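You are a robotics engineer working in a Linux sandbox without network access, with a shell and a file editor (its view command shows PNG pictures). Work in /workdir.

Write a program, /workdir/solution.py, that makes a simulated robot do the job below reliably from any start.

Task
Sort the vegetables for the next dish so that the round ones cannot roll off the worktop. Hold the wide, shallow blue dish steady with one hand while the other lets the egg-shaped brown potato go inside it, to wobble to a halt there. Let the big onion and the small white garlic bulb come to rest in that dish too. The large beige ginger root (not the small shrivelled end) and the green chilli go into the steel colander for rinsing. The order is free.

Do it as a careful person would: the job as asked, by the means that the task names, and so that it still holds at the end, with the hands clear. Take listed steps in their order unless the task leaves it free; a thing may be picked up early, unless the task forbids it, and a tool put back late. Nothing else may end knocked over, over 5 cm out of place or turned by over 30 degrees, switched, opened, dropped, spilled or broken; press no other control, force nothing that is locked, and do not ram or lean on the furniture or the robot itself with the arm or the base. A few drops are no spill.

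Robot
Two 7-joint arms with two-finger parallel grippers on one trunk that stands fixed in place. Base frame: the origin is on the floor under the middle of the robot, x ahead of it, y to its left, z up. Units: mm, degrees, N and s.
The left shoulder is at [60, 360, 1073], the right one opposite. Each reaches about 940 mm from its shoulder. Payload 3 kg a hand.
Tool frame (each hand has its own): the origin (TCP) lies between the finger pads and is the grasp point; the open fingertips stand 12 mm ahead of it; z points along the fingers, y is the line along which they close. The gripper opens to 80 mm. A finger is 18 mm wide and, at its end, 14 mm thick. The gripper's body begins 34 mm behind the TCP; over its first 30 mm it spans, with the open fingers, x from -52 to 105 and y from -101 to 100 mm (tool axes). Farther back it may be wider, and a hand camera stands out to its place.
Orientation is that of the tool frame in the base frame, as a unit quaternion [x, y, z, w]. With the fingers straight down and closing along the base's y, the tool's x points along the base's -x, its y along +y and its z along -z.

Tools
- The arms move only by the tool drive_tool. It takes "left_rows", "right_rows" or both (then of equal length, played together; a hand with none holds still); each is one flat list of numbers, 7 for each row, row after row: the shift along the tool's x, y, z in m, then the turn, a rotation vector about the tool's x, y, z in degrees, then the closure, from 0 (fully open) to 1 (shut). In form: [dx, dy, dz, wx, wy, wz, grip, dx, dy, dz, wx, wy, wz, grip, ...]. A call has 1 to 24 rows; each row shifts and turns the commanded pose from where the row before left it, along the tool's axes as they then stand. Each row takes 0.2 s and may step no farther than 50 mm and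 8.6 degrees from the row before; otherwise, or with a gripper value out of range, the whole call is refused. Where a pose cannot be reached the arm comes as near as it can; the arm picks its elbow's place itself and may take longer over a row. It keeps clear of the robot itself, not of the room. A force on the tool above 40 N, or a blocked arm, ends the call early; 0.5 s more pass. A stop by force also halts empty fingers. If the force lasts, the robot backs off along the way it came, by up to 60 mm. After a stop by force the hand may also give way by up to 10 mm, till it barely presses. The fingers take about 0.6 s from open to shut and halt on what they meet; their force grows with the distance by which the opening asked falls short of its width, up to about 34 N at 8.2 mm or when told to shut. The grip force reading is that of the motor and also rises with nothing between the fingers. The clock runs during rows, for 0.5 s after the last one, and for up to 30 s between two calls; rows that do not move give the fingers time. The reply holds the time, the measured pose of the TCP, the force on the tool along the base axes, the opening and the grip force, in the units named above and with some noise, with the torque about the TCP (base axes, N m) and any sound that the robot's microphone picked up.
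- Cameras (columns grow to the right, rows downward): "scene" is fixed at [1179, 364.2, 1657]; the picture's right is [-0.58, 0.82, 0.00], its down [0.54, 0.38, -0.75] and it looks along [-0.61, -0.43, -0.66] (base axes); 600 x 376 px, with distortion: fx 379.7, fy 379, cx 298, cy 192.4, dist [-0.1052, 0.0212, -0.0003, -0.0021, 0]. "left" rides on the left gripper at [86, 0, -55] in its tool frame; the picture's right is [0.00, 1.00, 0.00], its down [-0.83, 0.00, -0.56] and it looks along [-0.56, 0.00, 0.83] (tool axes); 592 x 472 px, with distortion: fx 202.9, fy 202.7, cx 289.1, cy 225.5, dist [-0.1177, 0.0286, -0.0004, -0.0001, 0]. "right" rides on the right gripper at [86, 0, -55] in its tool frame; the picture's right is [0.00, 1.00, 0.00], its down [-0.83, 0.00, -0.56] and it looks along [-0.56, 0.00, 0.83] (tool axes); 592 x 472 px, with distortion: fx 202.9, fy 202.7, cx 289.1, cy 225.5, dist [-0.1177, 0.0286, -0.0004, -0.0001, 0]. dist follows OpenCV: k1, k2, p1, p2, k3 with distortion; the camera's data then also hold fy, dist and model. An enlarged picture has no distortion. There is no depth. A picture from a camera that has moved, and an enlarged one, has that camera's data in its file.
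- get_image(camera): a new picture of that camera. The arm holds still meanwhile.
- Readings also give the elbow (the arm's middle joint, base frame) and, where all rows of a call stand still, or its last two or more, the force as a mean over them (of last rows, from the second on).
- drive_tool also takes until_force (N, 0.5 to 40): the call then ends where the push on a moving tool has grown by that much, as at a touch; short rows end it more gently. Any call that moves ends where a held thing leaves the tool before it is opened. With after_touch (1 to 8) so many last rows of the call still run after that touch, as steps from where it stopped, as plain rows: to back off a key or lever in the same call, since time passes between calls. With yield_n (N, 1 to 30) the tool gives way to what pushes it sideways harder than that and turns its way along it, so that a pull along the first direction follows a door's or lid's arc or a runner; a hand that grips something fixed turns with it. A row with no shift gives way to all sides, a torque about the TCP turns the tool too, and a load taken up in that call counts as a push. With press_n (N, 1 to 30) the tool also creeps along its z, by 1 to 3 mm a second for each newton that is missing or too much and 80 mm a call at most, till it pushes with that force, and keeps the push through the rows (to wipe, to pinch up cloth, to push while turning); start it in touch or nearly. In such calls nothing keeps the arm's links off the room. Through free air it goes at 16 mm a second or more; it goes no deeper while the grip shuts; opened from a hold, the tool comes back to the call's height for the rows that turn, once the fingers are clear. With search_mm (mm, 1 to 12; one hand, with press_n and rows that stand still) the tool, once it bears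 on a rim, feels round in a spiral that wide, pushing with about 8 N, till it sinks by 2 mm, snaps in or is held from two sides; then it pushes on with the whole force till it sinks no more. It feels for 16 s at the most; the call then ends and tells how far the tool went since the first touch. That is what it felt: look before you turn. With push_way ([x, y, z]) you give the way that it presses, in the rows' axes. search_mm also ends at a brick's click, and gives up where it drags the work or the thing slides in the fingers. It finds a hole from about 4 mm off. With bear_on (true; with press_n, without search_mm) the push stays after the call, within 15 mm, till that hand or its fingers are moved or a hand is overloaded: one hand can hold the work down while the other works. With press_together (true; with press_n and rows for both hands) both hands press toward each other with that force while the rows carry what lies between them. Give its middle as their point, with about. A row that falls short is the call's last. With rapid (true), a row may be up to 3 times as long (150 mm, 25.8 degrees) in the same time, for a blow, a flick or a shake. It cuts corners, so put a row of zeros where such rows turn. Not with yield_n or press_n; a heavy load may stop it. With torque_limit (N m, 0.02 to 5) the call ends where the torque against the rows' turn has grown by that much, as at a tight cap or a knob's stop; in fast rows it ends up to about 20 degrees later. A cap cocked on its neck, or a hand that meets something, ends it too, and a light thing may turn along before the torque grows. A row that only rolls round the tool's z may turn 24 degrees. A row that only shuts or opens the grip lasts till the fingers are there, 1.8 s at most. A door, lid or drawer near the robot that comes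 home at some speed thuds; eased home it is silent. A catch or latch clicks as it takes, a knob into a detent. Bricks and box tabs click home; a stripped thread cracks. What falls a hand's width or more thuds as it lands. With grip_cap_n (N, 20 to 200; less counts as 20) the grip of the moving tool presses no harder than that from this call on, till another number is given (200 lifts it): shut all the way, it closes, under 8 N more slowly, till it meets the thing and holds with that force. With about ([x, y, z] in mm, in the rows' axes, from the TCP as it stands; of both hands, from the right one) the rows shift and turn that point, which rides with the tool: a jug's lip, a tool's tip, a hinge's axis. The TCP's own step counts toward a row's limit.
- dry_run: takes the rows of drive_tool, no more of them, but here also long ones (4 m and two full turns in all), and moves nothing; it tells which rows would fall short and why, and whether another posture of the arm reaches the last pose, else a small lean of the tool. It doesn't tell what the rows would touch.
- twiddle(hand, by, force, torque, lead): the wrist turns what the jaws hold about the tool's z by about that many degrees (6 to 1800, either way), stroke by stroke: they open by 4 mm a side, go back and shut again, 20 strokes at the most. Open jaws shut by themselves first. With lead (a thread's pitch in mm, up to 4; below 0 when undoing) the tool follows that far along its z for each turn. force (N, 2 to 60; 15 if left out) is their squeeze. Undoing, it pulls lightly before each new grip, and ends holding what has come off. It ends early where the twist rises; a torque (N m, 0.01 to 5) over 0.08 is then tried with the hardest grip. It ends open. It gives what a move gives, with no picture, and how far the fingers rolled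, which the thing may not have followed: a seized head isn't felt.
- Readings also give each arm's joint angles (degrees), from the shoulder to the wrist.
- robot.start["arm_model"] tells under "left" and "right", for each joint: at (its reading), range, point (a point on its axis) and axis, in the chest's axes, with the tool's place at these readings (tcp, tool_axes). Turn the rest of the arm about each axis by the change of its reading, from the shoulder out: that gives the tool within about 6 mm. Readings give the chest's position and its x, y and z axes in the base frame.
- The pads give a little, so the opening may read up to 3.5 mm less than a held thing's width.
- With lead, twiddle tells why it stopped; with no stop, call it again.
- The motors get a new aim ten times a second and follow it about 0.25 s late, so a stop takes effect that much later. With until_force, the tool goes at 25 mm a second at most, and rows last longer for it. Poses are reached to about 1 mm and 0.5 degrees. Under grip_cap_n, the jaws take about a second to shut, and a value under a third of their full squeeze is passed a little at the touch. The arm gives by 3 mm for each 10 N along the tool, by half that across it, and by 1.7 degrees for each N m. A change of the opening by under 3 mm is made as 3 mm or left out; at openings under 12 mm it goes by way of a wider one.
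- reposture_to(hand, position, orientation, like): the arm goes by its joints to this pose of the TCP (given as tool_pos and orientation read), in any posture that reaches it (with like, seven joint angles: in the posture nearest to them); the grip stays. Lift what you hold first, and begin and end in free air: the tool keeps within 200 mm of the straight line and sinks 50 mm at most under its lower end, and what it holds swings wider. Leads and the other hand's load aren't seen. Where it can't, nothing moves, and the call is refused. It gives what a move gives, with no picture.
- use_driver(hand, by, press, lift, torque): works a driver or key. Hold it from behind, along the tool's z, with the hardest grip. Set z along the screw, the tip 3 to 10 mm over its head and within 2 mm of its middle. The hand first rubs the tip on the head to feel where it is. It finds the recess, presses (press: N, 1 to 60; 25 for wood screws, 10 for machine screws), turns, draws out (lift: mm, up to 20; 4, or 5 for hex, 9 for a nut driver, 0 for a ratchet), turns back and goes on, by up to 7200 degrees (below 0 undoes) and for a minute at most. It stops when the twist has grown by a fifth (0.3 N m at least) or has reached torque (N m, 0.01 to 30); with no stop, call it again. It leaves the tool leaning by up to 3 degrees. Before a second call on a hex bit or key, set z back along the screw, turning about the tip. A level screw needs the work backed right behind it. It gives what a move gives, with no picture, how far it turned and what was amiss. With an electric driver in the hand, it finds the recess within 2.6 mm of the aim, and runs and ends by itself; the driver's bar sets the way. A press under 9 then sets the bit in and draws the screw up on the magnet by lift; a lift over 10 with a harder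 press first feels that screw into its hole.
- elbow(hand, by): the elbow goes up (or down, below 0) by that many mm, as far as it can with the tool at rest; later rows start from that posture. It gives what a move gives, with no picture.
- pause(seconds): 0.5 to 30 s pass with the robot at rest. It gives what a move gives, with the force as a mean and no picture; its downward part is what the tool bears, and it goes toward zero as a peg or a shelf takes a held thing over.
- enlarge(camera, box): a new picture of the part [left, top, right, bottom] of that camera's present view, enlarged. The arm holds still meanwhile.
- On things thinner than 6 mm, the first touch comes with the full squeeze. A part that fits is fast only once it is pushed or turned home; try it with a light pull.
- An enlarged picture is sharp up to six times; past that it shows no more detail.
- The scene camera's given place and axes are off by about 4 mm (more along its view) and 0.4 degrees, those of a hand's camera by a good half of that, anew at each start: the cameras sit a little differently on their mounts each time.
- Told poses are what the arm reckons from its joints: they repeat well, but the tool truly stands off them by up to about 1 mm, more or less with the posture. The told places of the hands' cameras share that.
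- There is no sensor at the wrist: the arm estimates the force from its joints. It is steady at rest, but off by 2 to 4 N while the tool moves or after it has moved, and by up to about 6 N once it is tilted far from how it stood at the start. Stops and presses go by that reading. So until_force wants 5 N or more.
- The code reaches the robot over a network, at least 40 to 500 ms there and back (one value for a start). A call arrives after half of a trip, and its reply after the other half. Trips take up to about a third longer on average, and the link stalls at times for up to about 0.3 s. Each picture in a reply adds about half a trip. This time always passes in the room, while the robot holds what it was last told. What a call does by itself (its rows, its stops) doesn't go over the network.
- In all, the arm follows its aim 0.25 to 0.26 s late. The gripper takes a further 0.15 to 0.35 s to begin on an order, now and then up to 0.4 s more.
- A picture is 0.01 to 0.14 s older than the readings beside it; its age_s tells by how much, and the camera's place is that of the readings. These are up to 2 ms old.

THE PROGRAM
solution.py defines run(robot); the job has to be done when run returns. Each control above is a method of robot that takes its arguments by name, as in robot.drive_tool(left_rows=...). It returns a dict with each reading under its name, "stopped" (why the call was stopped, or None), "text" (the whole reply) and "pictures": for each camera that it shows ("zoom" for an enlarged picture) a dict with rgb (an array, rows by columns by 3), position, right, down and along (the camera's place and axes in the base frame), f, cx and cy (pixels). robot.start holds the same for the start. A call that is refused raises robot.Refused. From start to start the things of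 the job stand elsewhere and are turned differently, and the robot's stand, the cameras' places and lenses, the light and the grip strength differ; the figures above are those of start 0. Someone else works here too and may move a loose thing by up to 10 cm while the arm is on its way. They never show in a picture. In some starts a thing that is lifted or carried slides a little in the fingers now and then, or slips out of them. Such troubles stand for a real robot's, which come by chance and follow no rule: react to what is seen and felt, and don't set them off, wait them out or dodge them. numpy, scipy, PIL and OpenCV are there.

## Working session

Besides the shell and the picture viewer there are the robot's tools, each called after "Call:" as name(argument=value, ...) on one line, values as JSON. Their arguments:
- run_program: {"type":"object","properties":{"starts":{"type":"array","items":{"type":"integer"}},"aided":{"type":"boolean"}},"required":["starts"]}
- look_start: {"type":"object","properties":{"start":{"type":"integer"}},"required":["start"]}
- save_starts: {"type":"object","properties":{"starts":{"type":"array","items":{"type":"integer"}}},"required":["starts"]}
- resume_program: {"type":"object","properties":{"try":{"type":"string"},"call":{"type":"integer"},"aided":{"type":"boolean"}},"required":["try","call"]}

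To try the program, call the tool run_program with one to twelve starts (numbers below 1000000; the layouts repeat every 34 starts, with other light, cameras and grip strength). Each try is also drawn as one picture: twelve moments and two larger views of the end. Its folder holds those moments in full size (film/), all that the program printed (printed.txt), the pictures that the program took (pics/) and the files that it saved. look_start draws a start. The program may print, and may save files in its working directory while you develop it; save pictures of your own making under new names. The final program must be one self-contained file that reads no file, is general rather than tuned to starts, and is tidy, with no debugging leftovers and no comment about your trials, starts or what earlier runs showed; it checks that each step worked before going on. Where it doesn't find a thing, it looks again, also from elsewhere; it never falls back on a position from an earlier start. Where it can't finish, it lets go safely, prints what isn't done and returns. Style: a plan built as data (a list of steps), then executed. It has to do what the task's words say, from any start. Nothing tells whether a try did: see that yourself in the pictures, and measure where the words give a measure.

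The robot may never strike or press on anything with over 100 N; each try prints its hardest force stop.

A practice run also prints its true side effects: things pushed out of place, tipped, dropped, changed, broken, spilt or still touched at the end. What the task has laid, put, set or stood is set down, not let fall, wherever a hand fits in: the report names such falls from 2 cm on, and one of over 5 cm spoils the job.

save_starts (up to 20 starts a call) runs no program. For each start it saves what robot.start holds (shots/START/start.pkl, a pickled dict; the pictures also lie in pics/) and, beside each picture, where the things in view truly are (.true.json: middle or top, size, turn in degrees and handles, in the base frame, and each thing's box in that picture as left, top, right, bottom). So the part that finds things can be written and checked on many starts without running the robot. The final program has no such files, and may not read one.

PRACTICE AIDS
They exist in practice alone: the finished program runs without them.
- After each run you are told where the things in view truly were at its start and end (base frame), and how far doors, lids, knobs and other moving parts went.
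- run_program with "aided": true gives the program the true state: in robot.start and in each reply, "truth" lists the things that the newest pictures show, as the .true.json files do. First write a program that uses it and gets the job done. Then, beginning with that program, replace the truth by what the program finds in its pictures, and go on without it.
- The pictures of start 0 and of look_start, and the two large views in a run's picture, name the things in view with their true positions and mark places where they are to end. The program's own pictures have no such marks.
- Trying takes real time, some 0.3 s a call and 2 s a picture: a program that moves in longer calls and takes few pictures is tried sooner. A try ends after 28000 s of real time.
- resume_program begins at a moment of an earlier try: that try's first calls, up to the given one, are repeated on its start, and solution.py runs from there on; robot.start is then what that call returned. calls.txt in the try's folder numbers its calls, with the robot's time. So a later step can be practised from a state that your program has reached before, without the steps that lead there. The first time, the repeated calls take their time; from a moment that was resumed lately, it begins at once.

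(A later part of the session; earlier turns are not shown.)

View /workdir/view/s028.png

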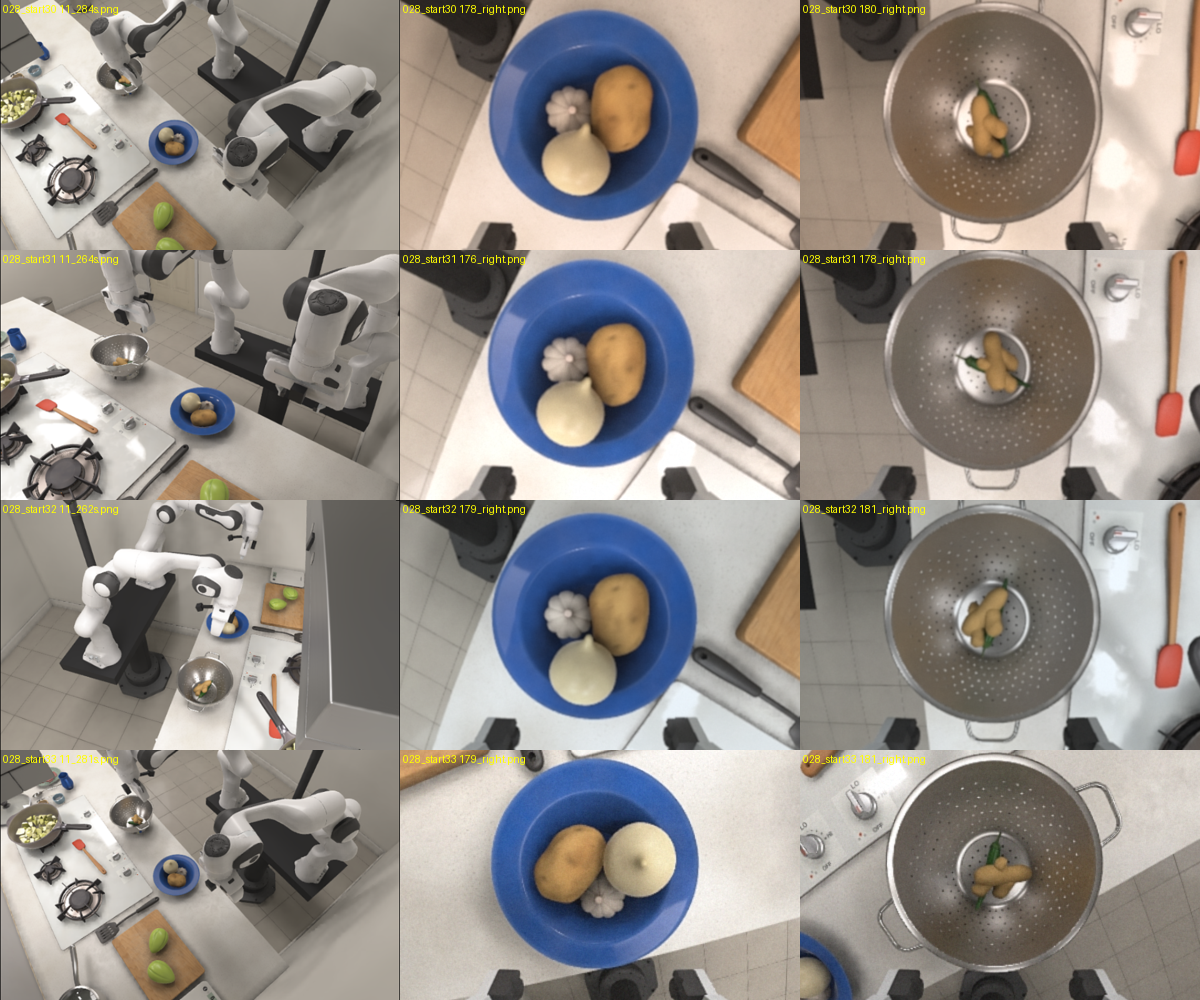

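View /workdir/view/s029.png

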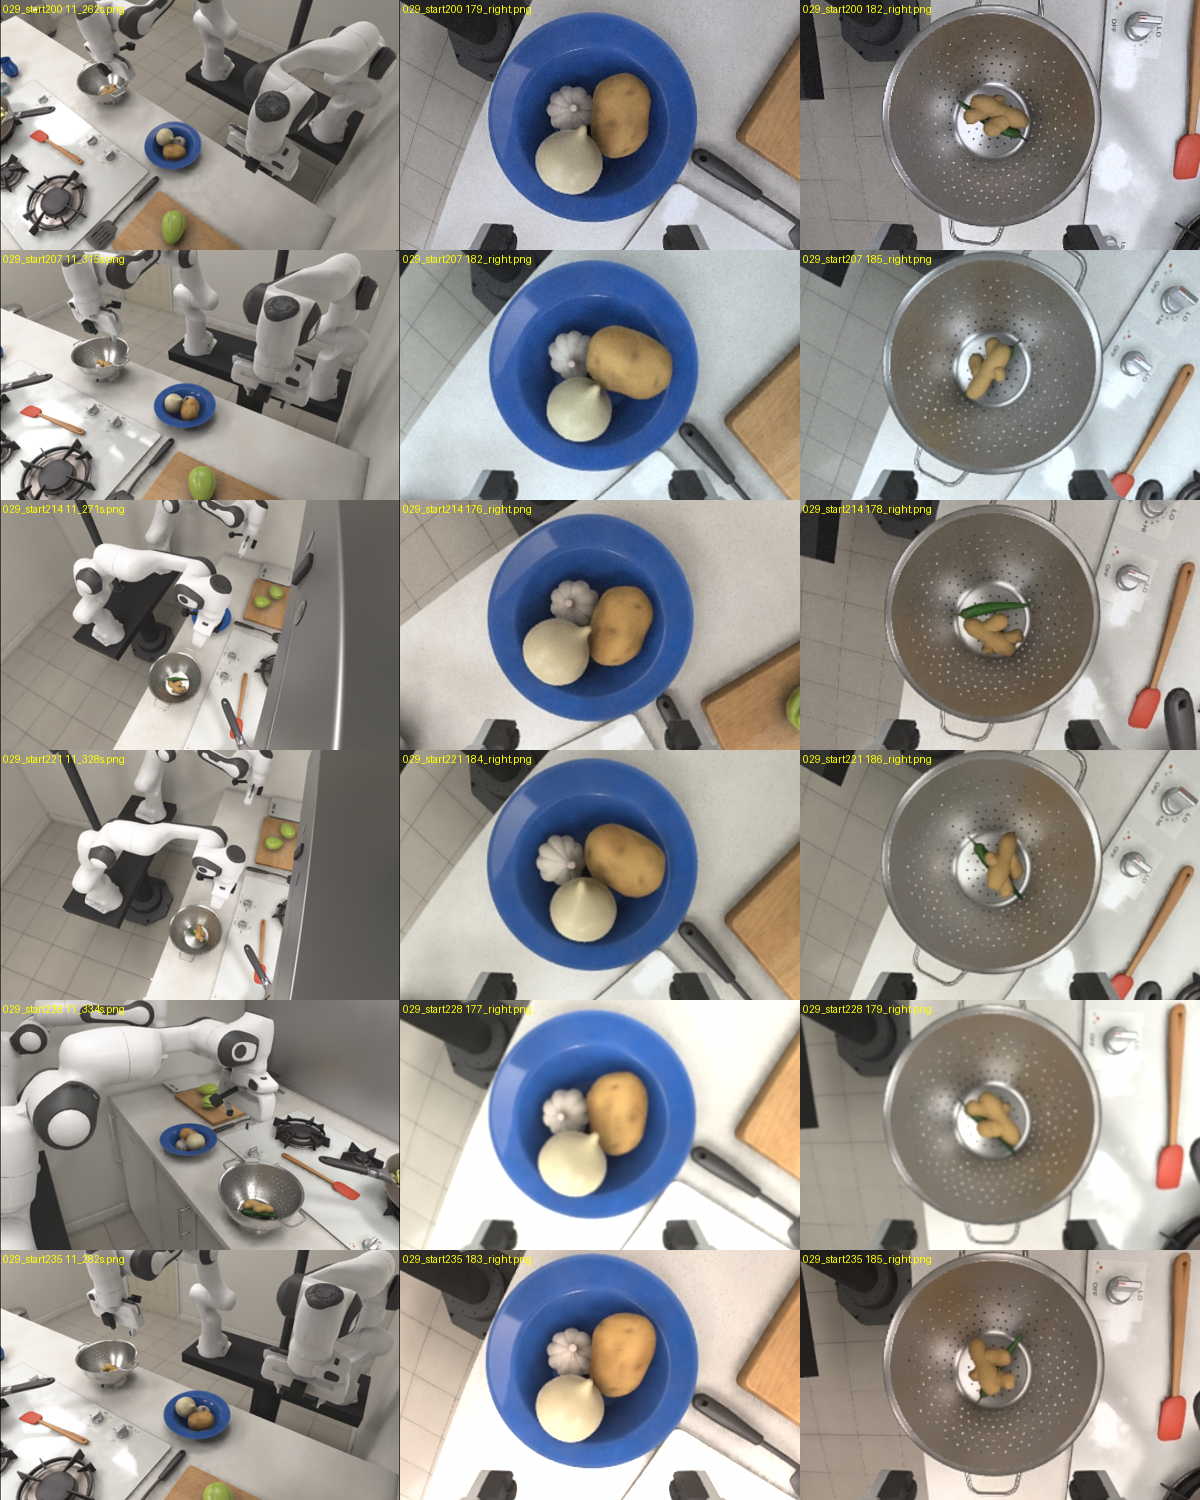

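```bash
cd /workdir && ls runs/029_start200 runs/029_start200/film && head -c 1500 runs/029_start200/calls.txt && echo ... && grep -nE "open\(|truth|pickle|imwrite|\.save\(|import " solution.py; wc -l solution.py; python3 -m py_compile solution.py && echo compiled; sed -n 1,70p solution.py
```

```text
runs/029_start200:
calls.txt
film
film.png
pics
printed.txt
solution.py

runs/029_start200/film:
00_0s.png
01_10s.png
02_38s.png
03_56s.png
04_65s.png
05_85s.png
06_110s.png
07_131s.png
08_146s.png
09_178s.png
10_228s.png
11_262s.png
1 1.7 s drive_tool
2 3.9 s drive_tool
3 4.0 s get_image
4 5.1 s get_image
5 6.2 s get_image
6 9.5 s drive_tool
7 9.6 s get_image
8 10.4 s get_image
9 12.4 s drive_tool
10 12.5 s get_image
11 13.0 s get_image
12 14.6 s drive_tool
13 16.0 s drive_tool
14 19.3 s drive_tool
15 21.1 s drive_tool
16 22.3 s drive_tool
17 23.7 s drive_tool
18 27.3 s drive_tool
19 32.0 s drive_tool
20 32.1 s get_image
21 38.0 s drive_tool
22 38.1 s get_image
23 38.2 s get_image
24 39.6 s drive_tool
25 41.0 s drive_tool
26 43.2 s drive_tool
27 45.0 s drive_tool
28 46.4 s drive_tool
29 48.1 s drive_tool
30 48.2 s get_image
31 50.5 s pause
32 50.6 s get_image
33 56.3 s drive_tool
34 56.5 s get_image
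35 57.1 s get_image
36 59.0 s drive_tool
37 59.1 s get_image
38 59.6 s get_image
39 61.5 s drive_tool
40 65.0 s drive_tool
41 66.8 s drive_tool
42 68.0 s drive_tool
43 69.5 s drive_tool
44 73.0 s drive_tool
45 78.5 s drive_tool
46 79.5 s drive_tool
47 79.7 s get_image
48 85.3 s drive_tool
49 85.4 s get_image
50 85.6 s get_image
51 86.9 s drive_tool
52 88.3 s drive_tool
53 90.5 s drive_tool
54 92.3 s drive_tool
55 93.5 s drive_tool
56 95.2 s drive_tool
57 95.3 s get_image
58 97.7 s pause
59 97.8 s get_image
60 100.9 s drive_tool
61 103.0 s drive_tool
62 103.1 s get_image
63 105.1 s drive_tool
64 105.2 s get_image
65 106.8 s drive_tool
66 110.3 s drive_tool
67 111.9 s drive_tool
68 113.1 s drive_tool
69 114.5 s drive_tool
70 116.5 s drive_tool
71 120.9 s drive_tool
72 121.0 s get_image
73 124.3 s drive_tool
74 ...
7:from contextlib import suppress
8:from dataclasses import dataclass, field
10:import cv2
11:import numpy as np
12:from scipy import ndimage
13:from scipy.signal import fftconvolve
14:from scipy.spatial.transform import Rotation
1366 solution.py
compiled
"""Sort the vegetables: the round ones into the blue dish, ginger and chilli into the colander.

The hand cameras find everything. What they see is drawn into a height map, over which the
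hand's poses are chosen. Units are mm, degrees and N. A pose is (x, y, z, yaw, pitch, roll) of
the TCP in the base frame; with all angles zero the fingers point down and close along y.
"""
from contextlib import suppress
from dataclasses import dataclass, field

import cv2
import numpy as np
from scipy import ndimage
from scipy.signal import fftconvolve
from scipy.spatial.transform import Rotation


# ---------------------------------------------------------------------------------- the plan

@dataclass(frozen=True)
class Step:
    vegetable: str
    vessel: str
    seat: tuple = None          # its place from the vessel's middle if that is free; else the lowest one
    steadied: bool = False      # the other hand holds the vessel meanwhile


# Garlic and potato are seated side by side, which leaves the onion room low in the dish.
PLAN = [
    Step("chilli", "colander"),
    Step("ginger", "colander"),
    Step("garlic", "dish", seat=(-30, 6)),
    Step("potato", "dish", seat=(12, 42), steadied=True),
    Step("onion", "dish"),
]


# ------------------------------------------------------------------ what the things are like

WORKTOP = 900.0
WORK_DEPTH = (450.0, 930.0)     # the range of x in which things are looked for
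WORK_WIDTH = (-900.0, 660.0)    # and the range of y
LOW_CLUTTER = 932.0             # hob, knobs, board and scale all end below this height


@dataclass(frozen=True)
class Kind:
    """A vegetable. Its colours are log ratios, taken against the worktop's."""
    shape: str                  # "ball", "egg" or "flat"
    warm: tuple                 # range of red over blue
    green: tuple                # range of green over red and blue
    core: tuple                 # range of the radius of the largest circle in its outline
    length: tuple               # range of its outline's length
    waist: float                # height of its widest section
    top: float                  # height of its highest point
    grip: float                 # height of the TCP that takes it
    squeeze: float


KINDS = {
    "potato": Kind("egg", (0.33, 1.0), (0.04, 0.2), (26.5, 42), (62, 112), 26, 53, 29, 30),
    "onion": Kind("ball", (0.11, 0.36), (0.025, 0.12), (27, 46), (62, 100), 32, 78, 38, 30),
    "garlic": Kind("ball", (0.03, 0.16), (-0.03, 0.028), (27, 27), (54, 54), 15, 51, 21, 25),
    "ginger": Kind("flat", (0.30, 1.0), (0.04, 0.2), (10, 26.5), (55, 112), 13, 28, 20, 30),
    "chilli": Kind("flat", (-0.15, 0.45), (0.17, 1.5), (5, 14), (75, 140), 10, 22, 16, 20),
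}

# The vessels' inner faces as (radius, height), from the middle to the rim.
PROFILES = {
    "dish": np.array([(0, 905), (47, 905), (80, 940), (115, 945)], float),
    "colander": np.array([(0, 915), (55, 915), (71, 926), (82, 939), (92, 954), (99, 969),
```

View /workdir/runs/029_start207/film.png

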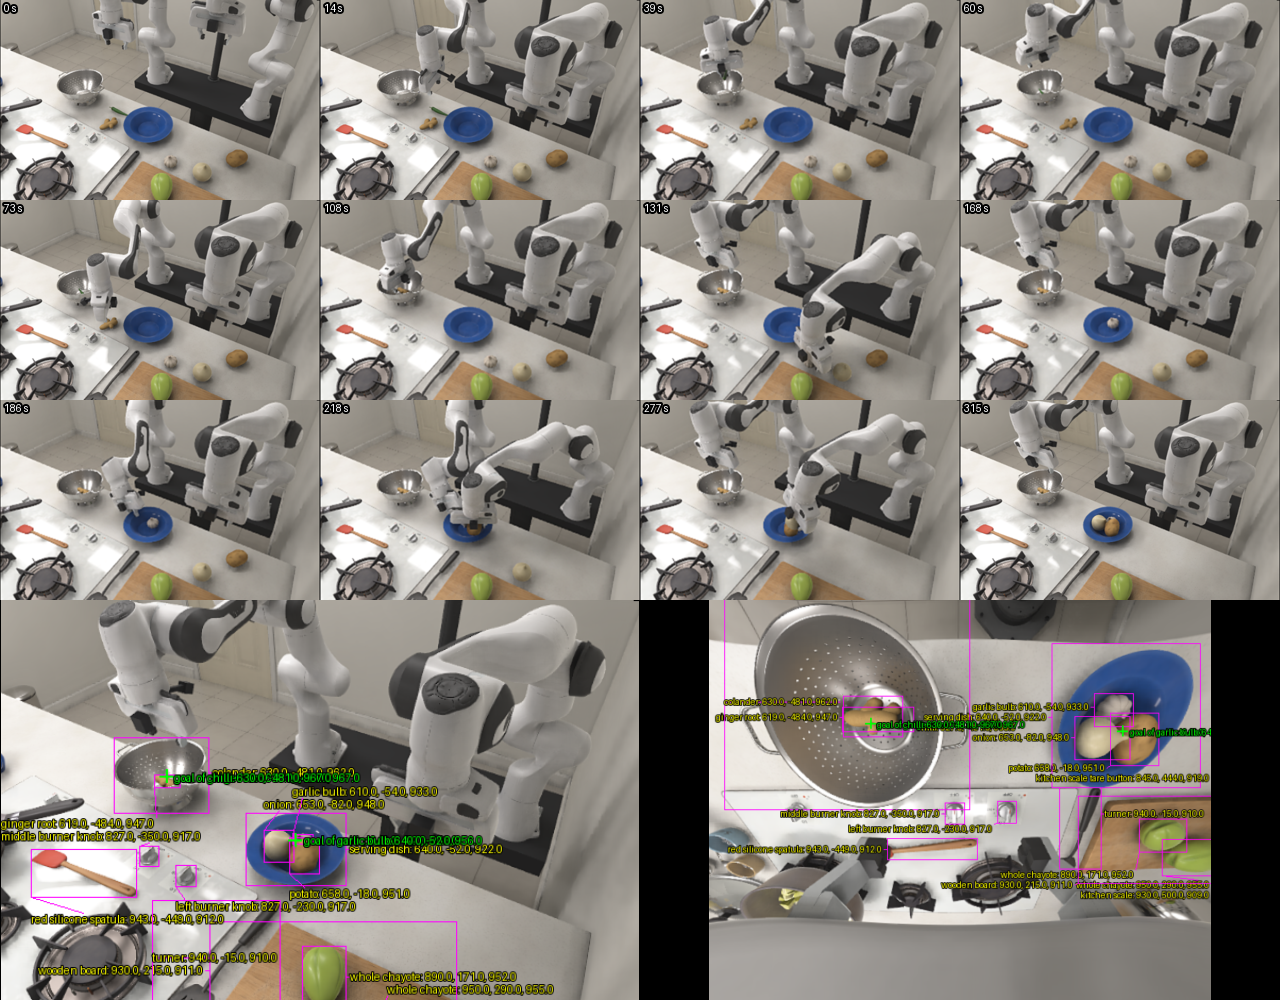

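```bash
cd /workdir && grep -nE "steadied|steady|def " solution.py | sed -n '1,200p' | grep -iE "stead|rim|hold|release|let_go|def run|def place|def carry|def sort|def do" ; echo; awk '/def steady/,/^    def [a-z_]+\(self.*\):$/ && !/def steady/' solution.py | head -70; echo ......; tail -130 solution.py
```

```text
24:    steadied: bool = False      # the other hand holds the vessel meanwhile
32:    Step("potato", "dish", seat=(12, 42), steadied=True),
330:    def rim(centres, gap=1.5, every=1):
351:    def rim(centres):
774:def choose_release(scene, relief, hand, step, blocked):
818:def choose_rim_hold(scene, relief, hand, name):
966:    def reach_round_rim(self, hold):
971:    def check_hold(self, name):
1164:    def rim_hold_for(self, hand, name):
1188:    def steady_dish(self, hand):
1269:    def let_go(self, hand):
1297:        if step.steadied:
1298:            self.steady_dish(helper)
1303:        if step.steadied:
1361:def run(robot):

    def steady_dish(self, hand):
        self.make_way(hand)
        hand.reach_round_rim(self.home_in(hand, "dish", self.rim_hold_for))
        if self.has_moved(self.other(hand), "dish"):
            raise Setback("the dish has been moved")
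        hand.shut(RIM_HOLDS["dish"].squeeze)
        hand.holds_dish = True
        hand.check_hold("dish")

    def pick(self, hand, name):
......
        else:
            raise Setback(f"the way into the {step.vessel} is blocked")
        self.set_free(hand, step.vessel)

    def set_free(self, hand, vessel_name=None):
        """Opens the fingers a little round what they carry, and draws them up."""
        load, hand.load = hand.load, None
        points = to_base(hand.pose, load.points)
        self.scene.vegetables[load.name] = vegetable_at(points.mean(0), points, vessel_name)
        hand.loosen()
        hand.move(at_height(hand.pose, hand.pose[2] + 30), 6)
        self.withdraw(hand)

    def withdraw(self, hand):
        hand.rise_to(LOOK_HEIGHT)
        if hand.opening < FULL_OPENING:
            hand.set_jaws(FULL_OPENING)

    def see_at_rest(self, hand, step):
        """Watches the vegetable till it lies still, and checks that it does so in its vessel."""
        self.look_into(hand, step.vessel)
        for _ in range(10):
            earlier = self.latest_view
            self.robot.pause(seconds=1.0)
            shown = self.look(hand)
            if not stirs(earlier, self.latest_view, self.scene.vessels[step.vessel].centre):
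                break
        if step.vegetable not in shown:
            self.search(step.vegetable)
        if not self.is_done(step):
            raise Setback(f"the {step.vegetable} didn't stay in the {step.vessel}")

    def let_go(self, hand):
        """Leaves the hand empty, open and clear over the worktop."""
        if hand.load:
            place = hand.load.taken_at
            self.travel(hand, at_height(place, place[2] + 30))
            hand.feel_down_to(place)
            self.set_free(hand)
        if hand.holds_dish:
            with suppress(Setback):
                self.park(self.other(hand))
            hand.set_jaws(RIM_HOLDS["dish"].opening)
            hand.holds_dish = False
        if hand.opening == 0:
            hand.loosen()
        self.withdraw(hand)

    # The plan

    def perform(self, step):
        for name in (step.vessel, step.vegetable):
            if self.scene.thing(name) is None:
                self.search(name)
        if self.is_done(step):
            return
        if step.vessel == "colander":
            self.shift_colander(step.vegetable)
        hand = self.hand_for(step)
        helper = self.other(hand)
        if step.steadied:
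            self.steady_dish(helper)
        self.make_way(hand)
        self.pick(hand, step.vegetable)
        self.put(hand, step)
        self.see_at_rest(hand, step)
        if step.steadied:
            self.let_go(helper)
            self.look_into(helper, step.vessel)

    def is_done(self, step):
        seen = self.scene.vegetables.get(step.vegetable)
        if seen is None or seen.vessel != step.vessel:
            return False
        return level_gap(seen.centre, self.scene.vessels[step.vessel].centre) < WELL[step.vessel]

    def attempt(self, action, *arguments):
        """Tries an action; after a setback, both hands let go and look anew. Tells whether it worked."""
        try:
            action(*arguments)
            return True
        except (Setback, self.robot.Refused) as setback:
            print(f"Setback: {setback}")
        for hand in sorted(self.hands.values(), key=lambda hand: hand.holds_dish):
            with suppress(Setback, self.robot.Refused):
                self.let_go(hand)
        with suppress(Setback, self.robot.Refused):
            self.survey()
        return False

    def clear_hands(self):
        for hand in self.hands.values():
            self.park(hand)

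    def survey(self):
        self.clear_hands()
        shown = self.look(self.hands["left"]) | self.look(self.hands["right"])
        seen = find_colander(self.view("scene")) if "colander" in shown else None
        if seen:
            self.overview_error = self.scene.vessels["colander"].centre - seen.centre

    def review(self):
        """Looks into the vessels once more, and forgets what should be there but isn't in view."""
        for vessel_name in list(self.scene.vessels):
            shown = self.look_into(self.hand_near(vessel_name), vessel_name)
            self.scene.vegetables = {name: seen for name, seen in self.scene.vegetables.items()
                                     if name in shown or seen.vessel != vessel_name}

    def execute(self, plan):
        """Works through the plan, and once more through what isn't done; gives what is left then."""
        self.attempt(self.survey)
        for _ in range(2):
            for step in plan:
                for _ in range(ATTEMPTS):
                    if self.attempt(self.perform, step):
                        break
            self.attempt(self.review)
            undone = [step for step in plan if not self.is_done(step)]
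            if not undone:
                break
        self.attempt(self.clear_hands)
        return undone


def run(robot):
    undone = Job(robot).execute(PLAN)
    for step in undone:
        print(f"Not done: the {step.vegetable} isn't in the {step.vessel}.")
    if not undone:
        print("All the vegetables are sorted.")
```

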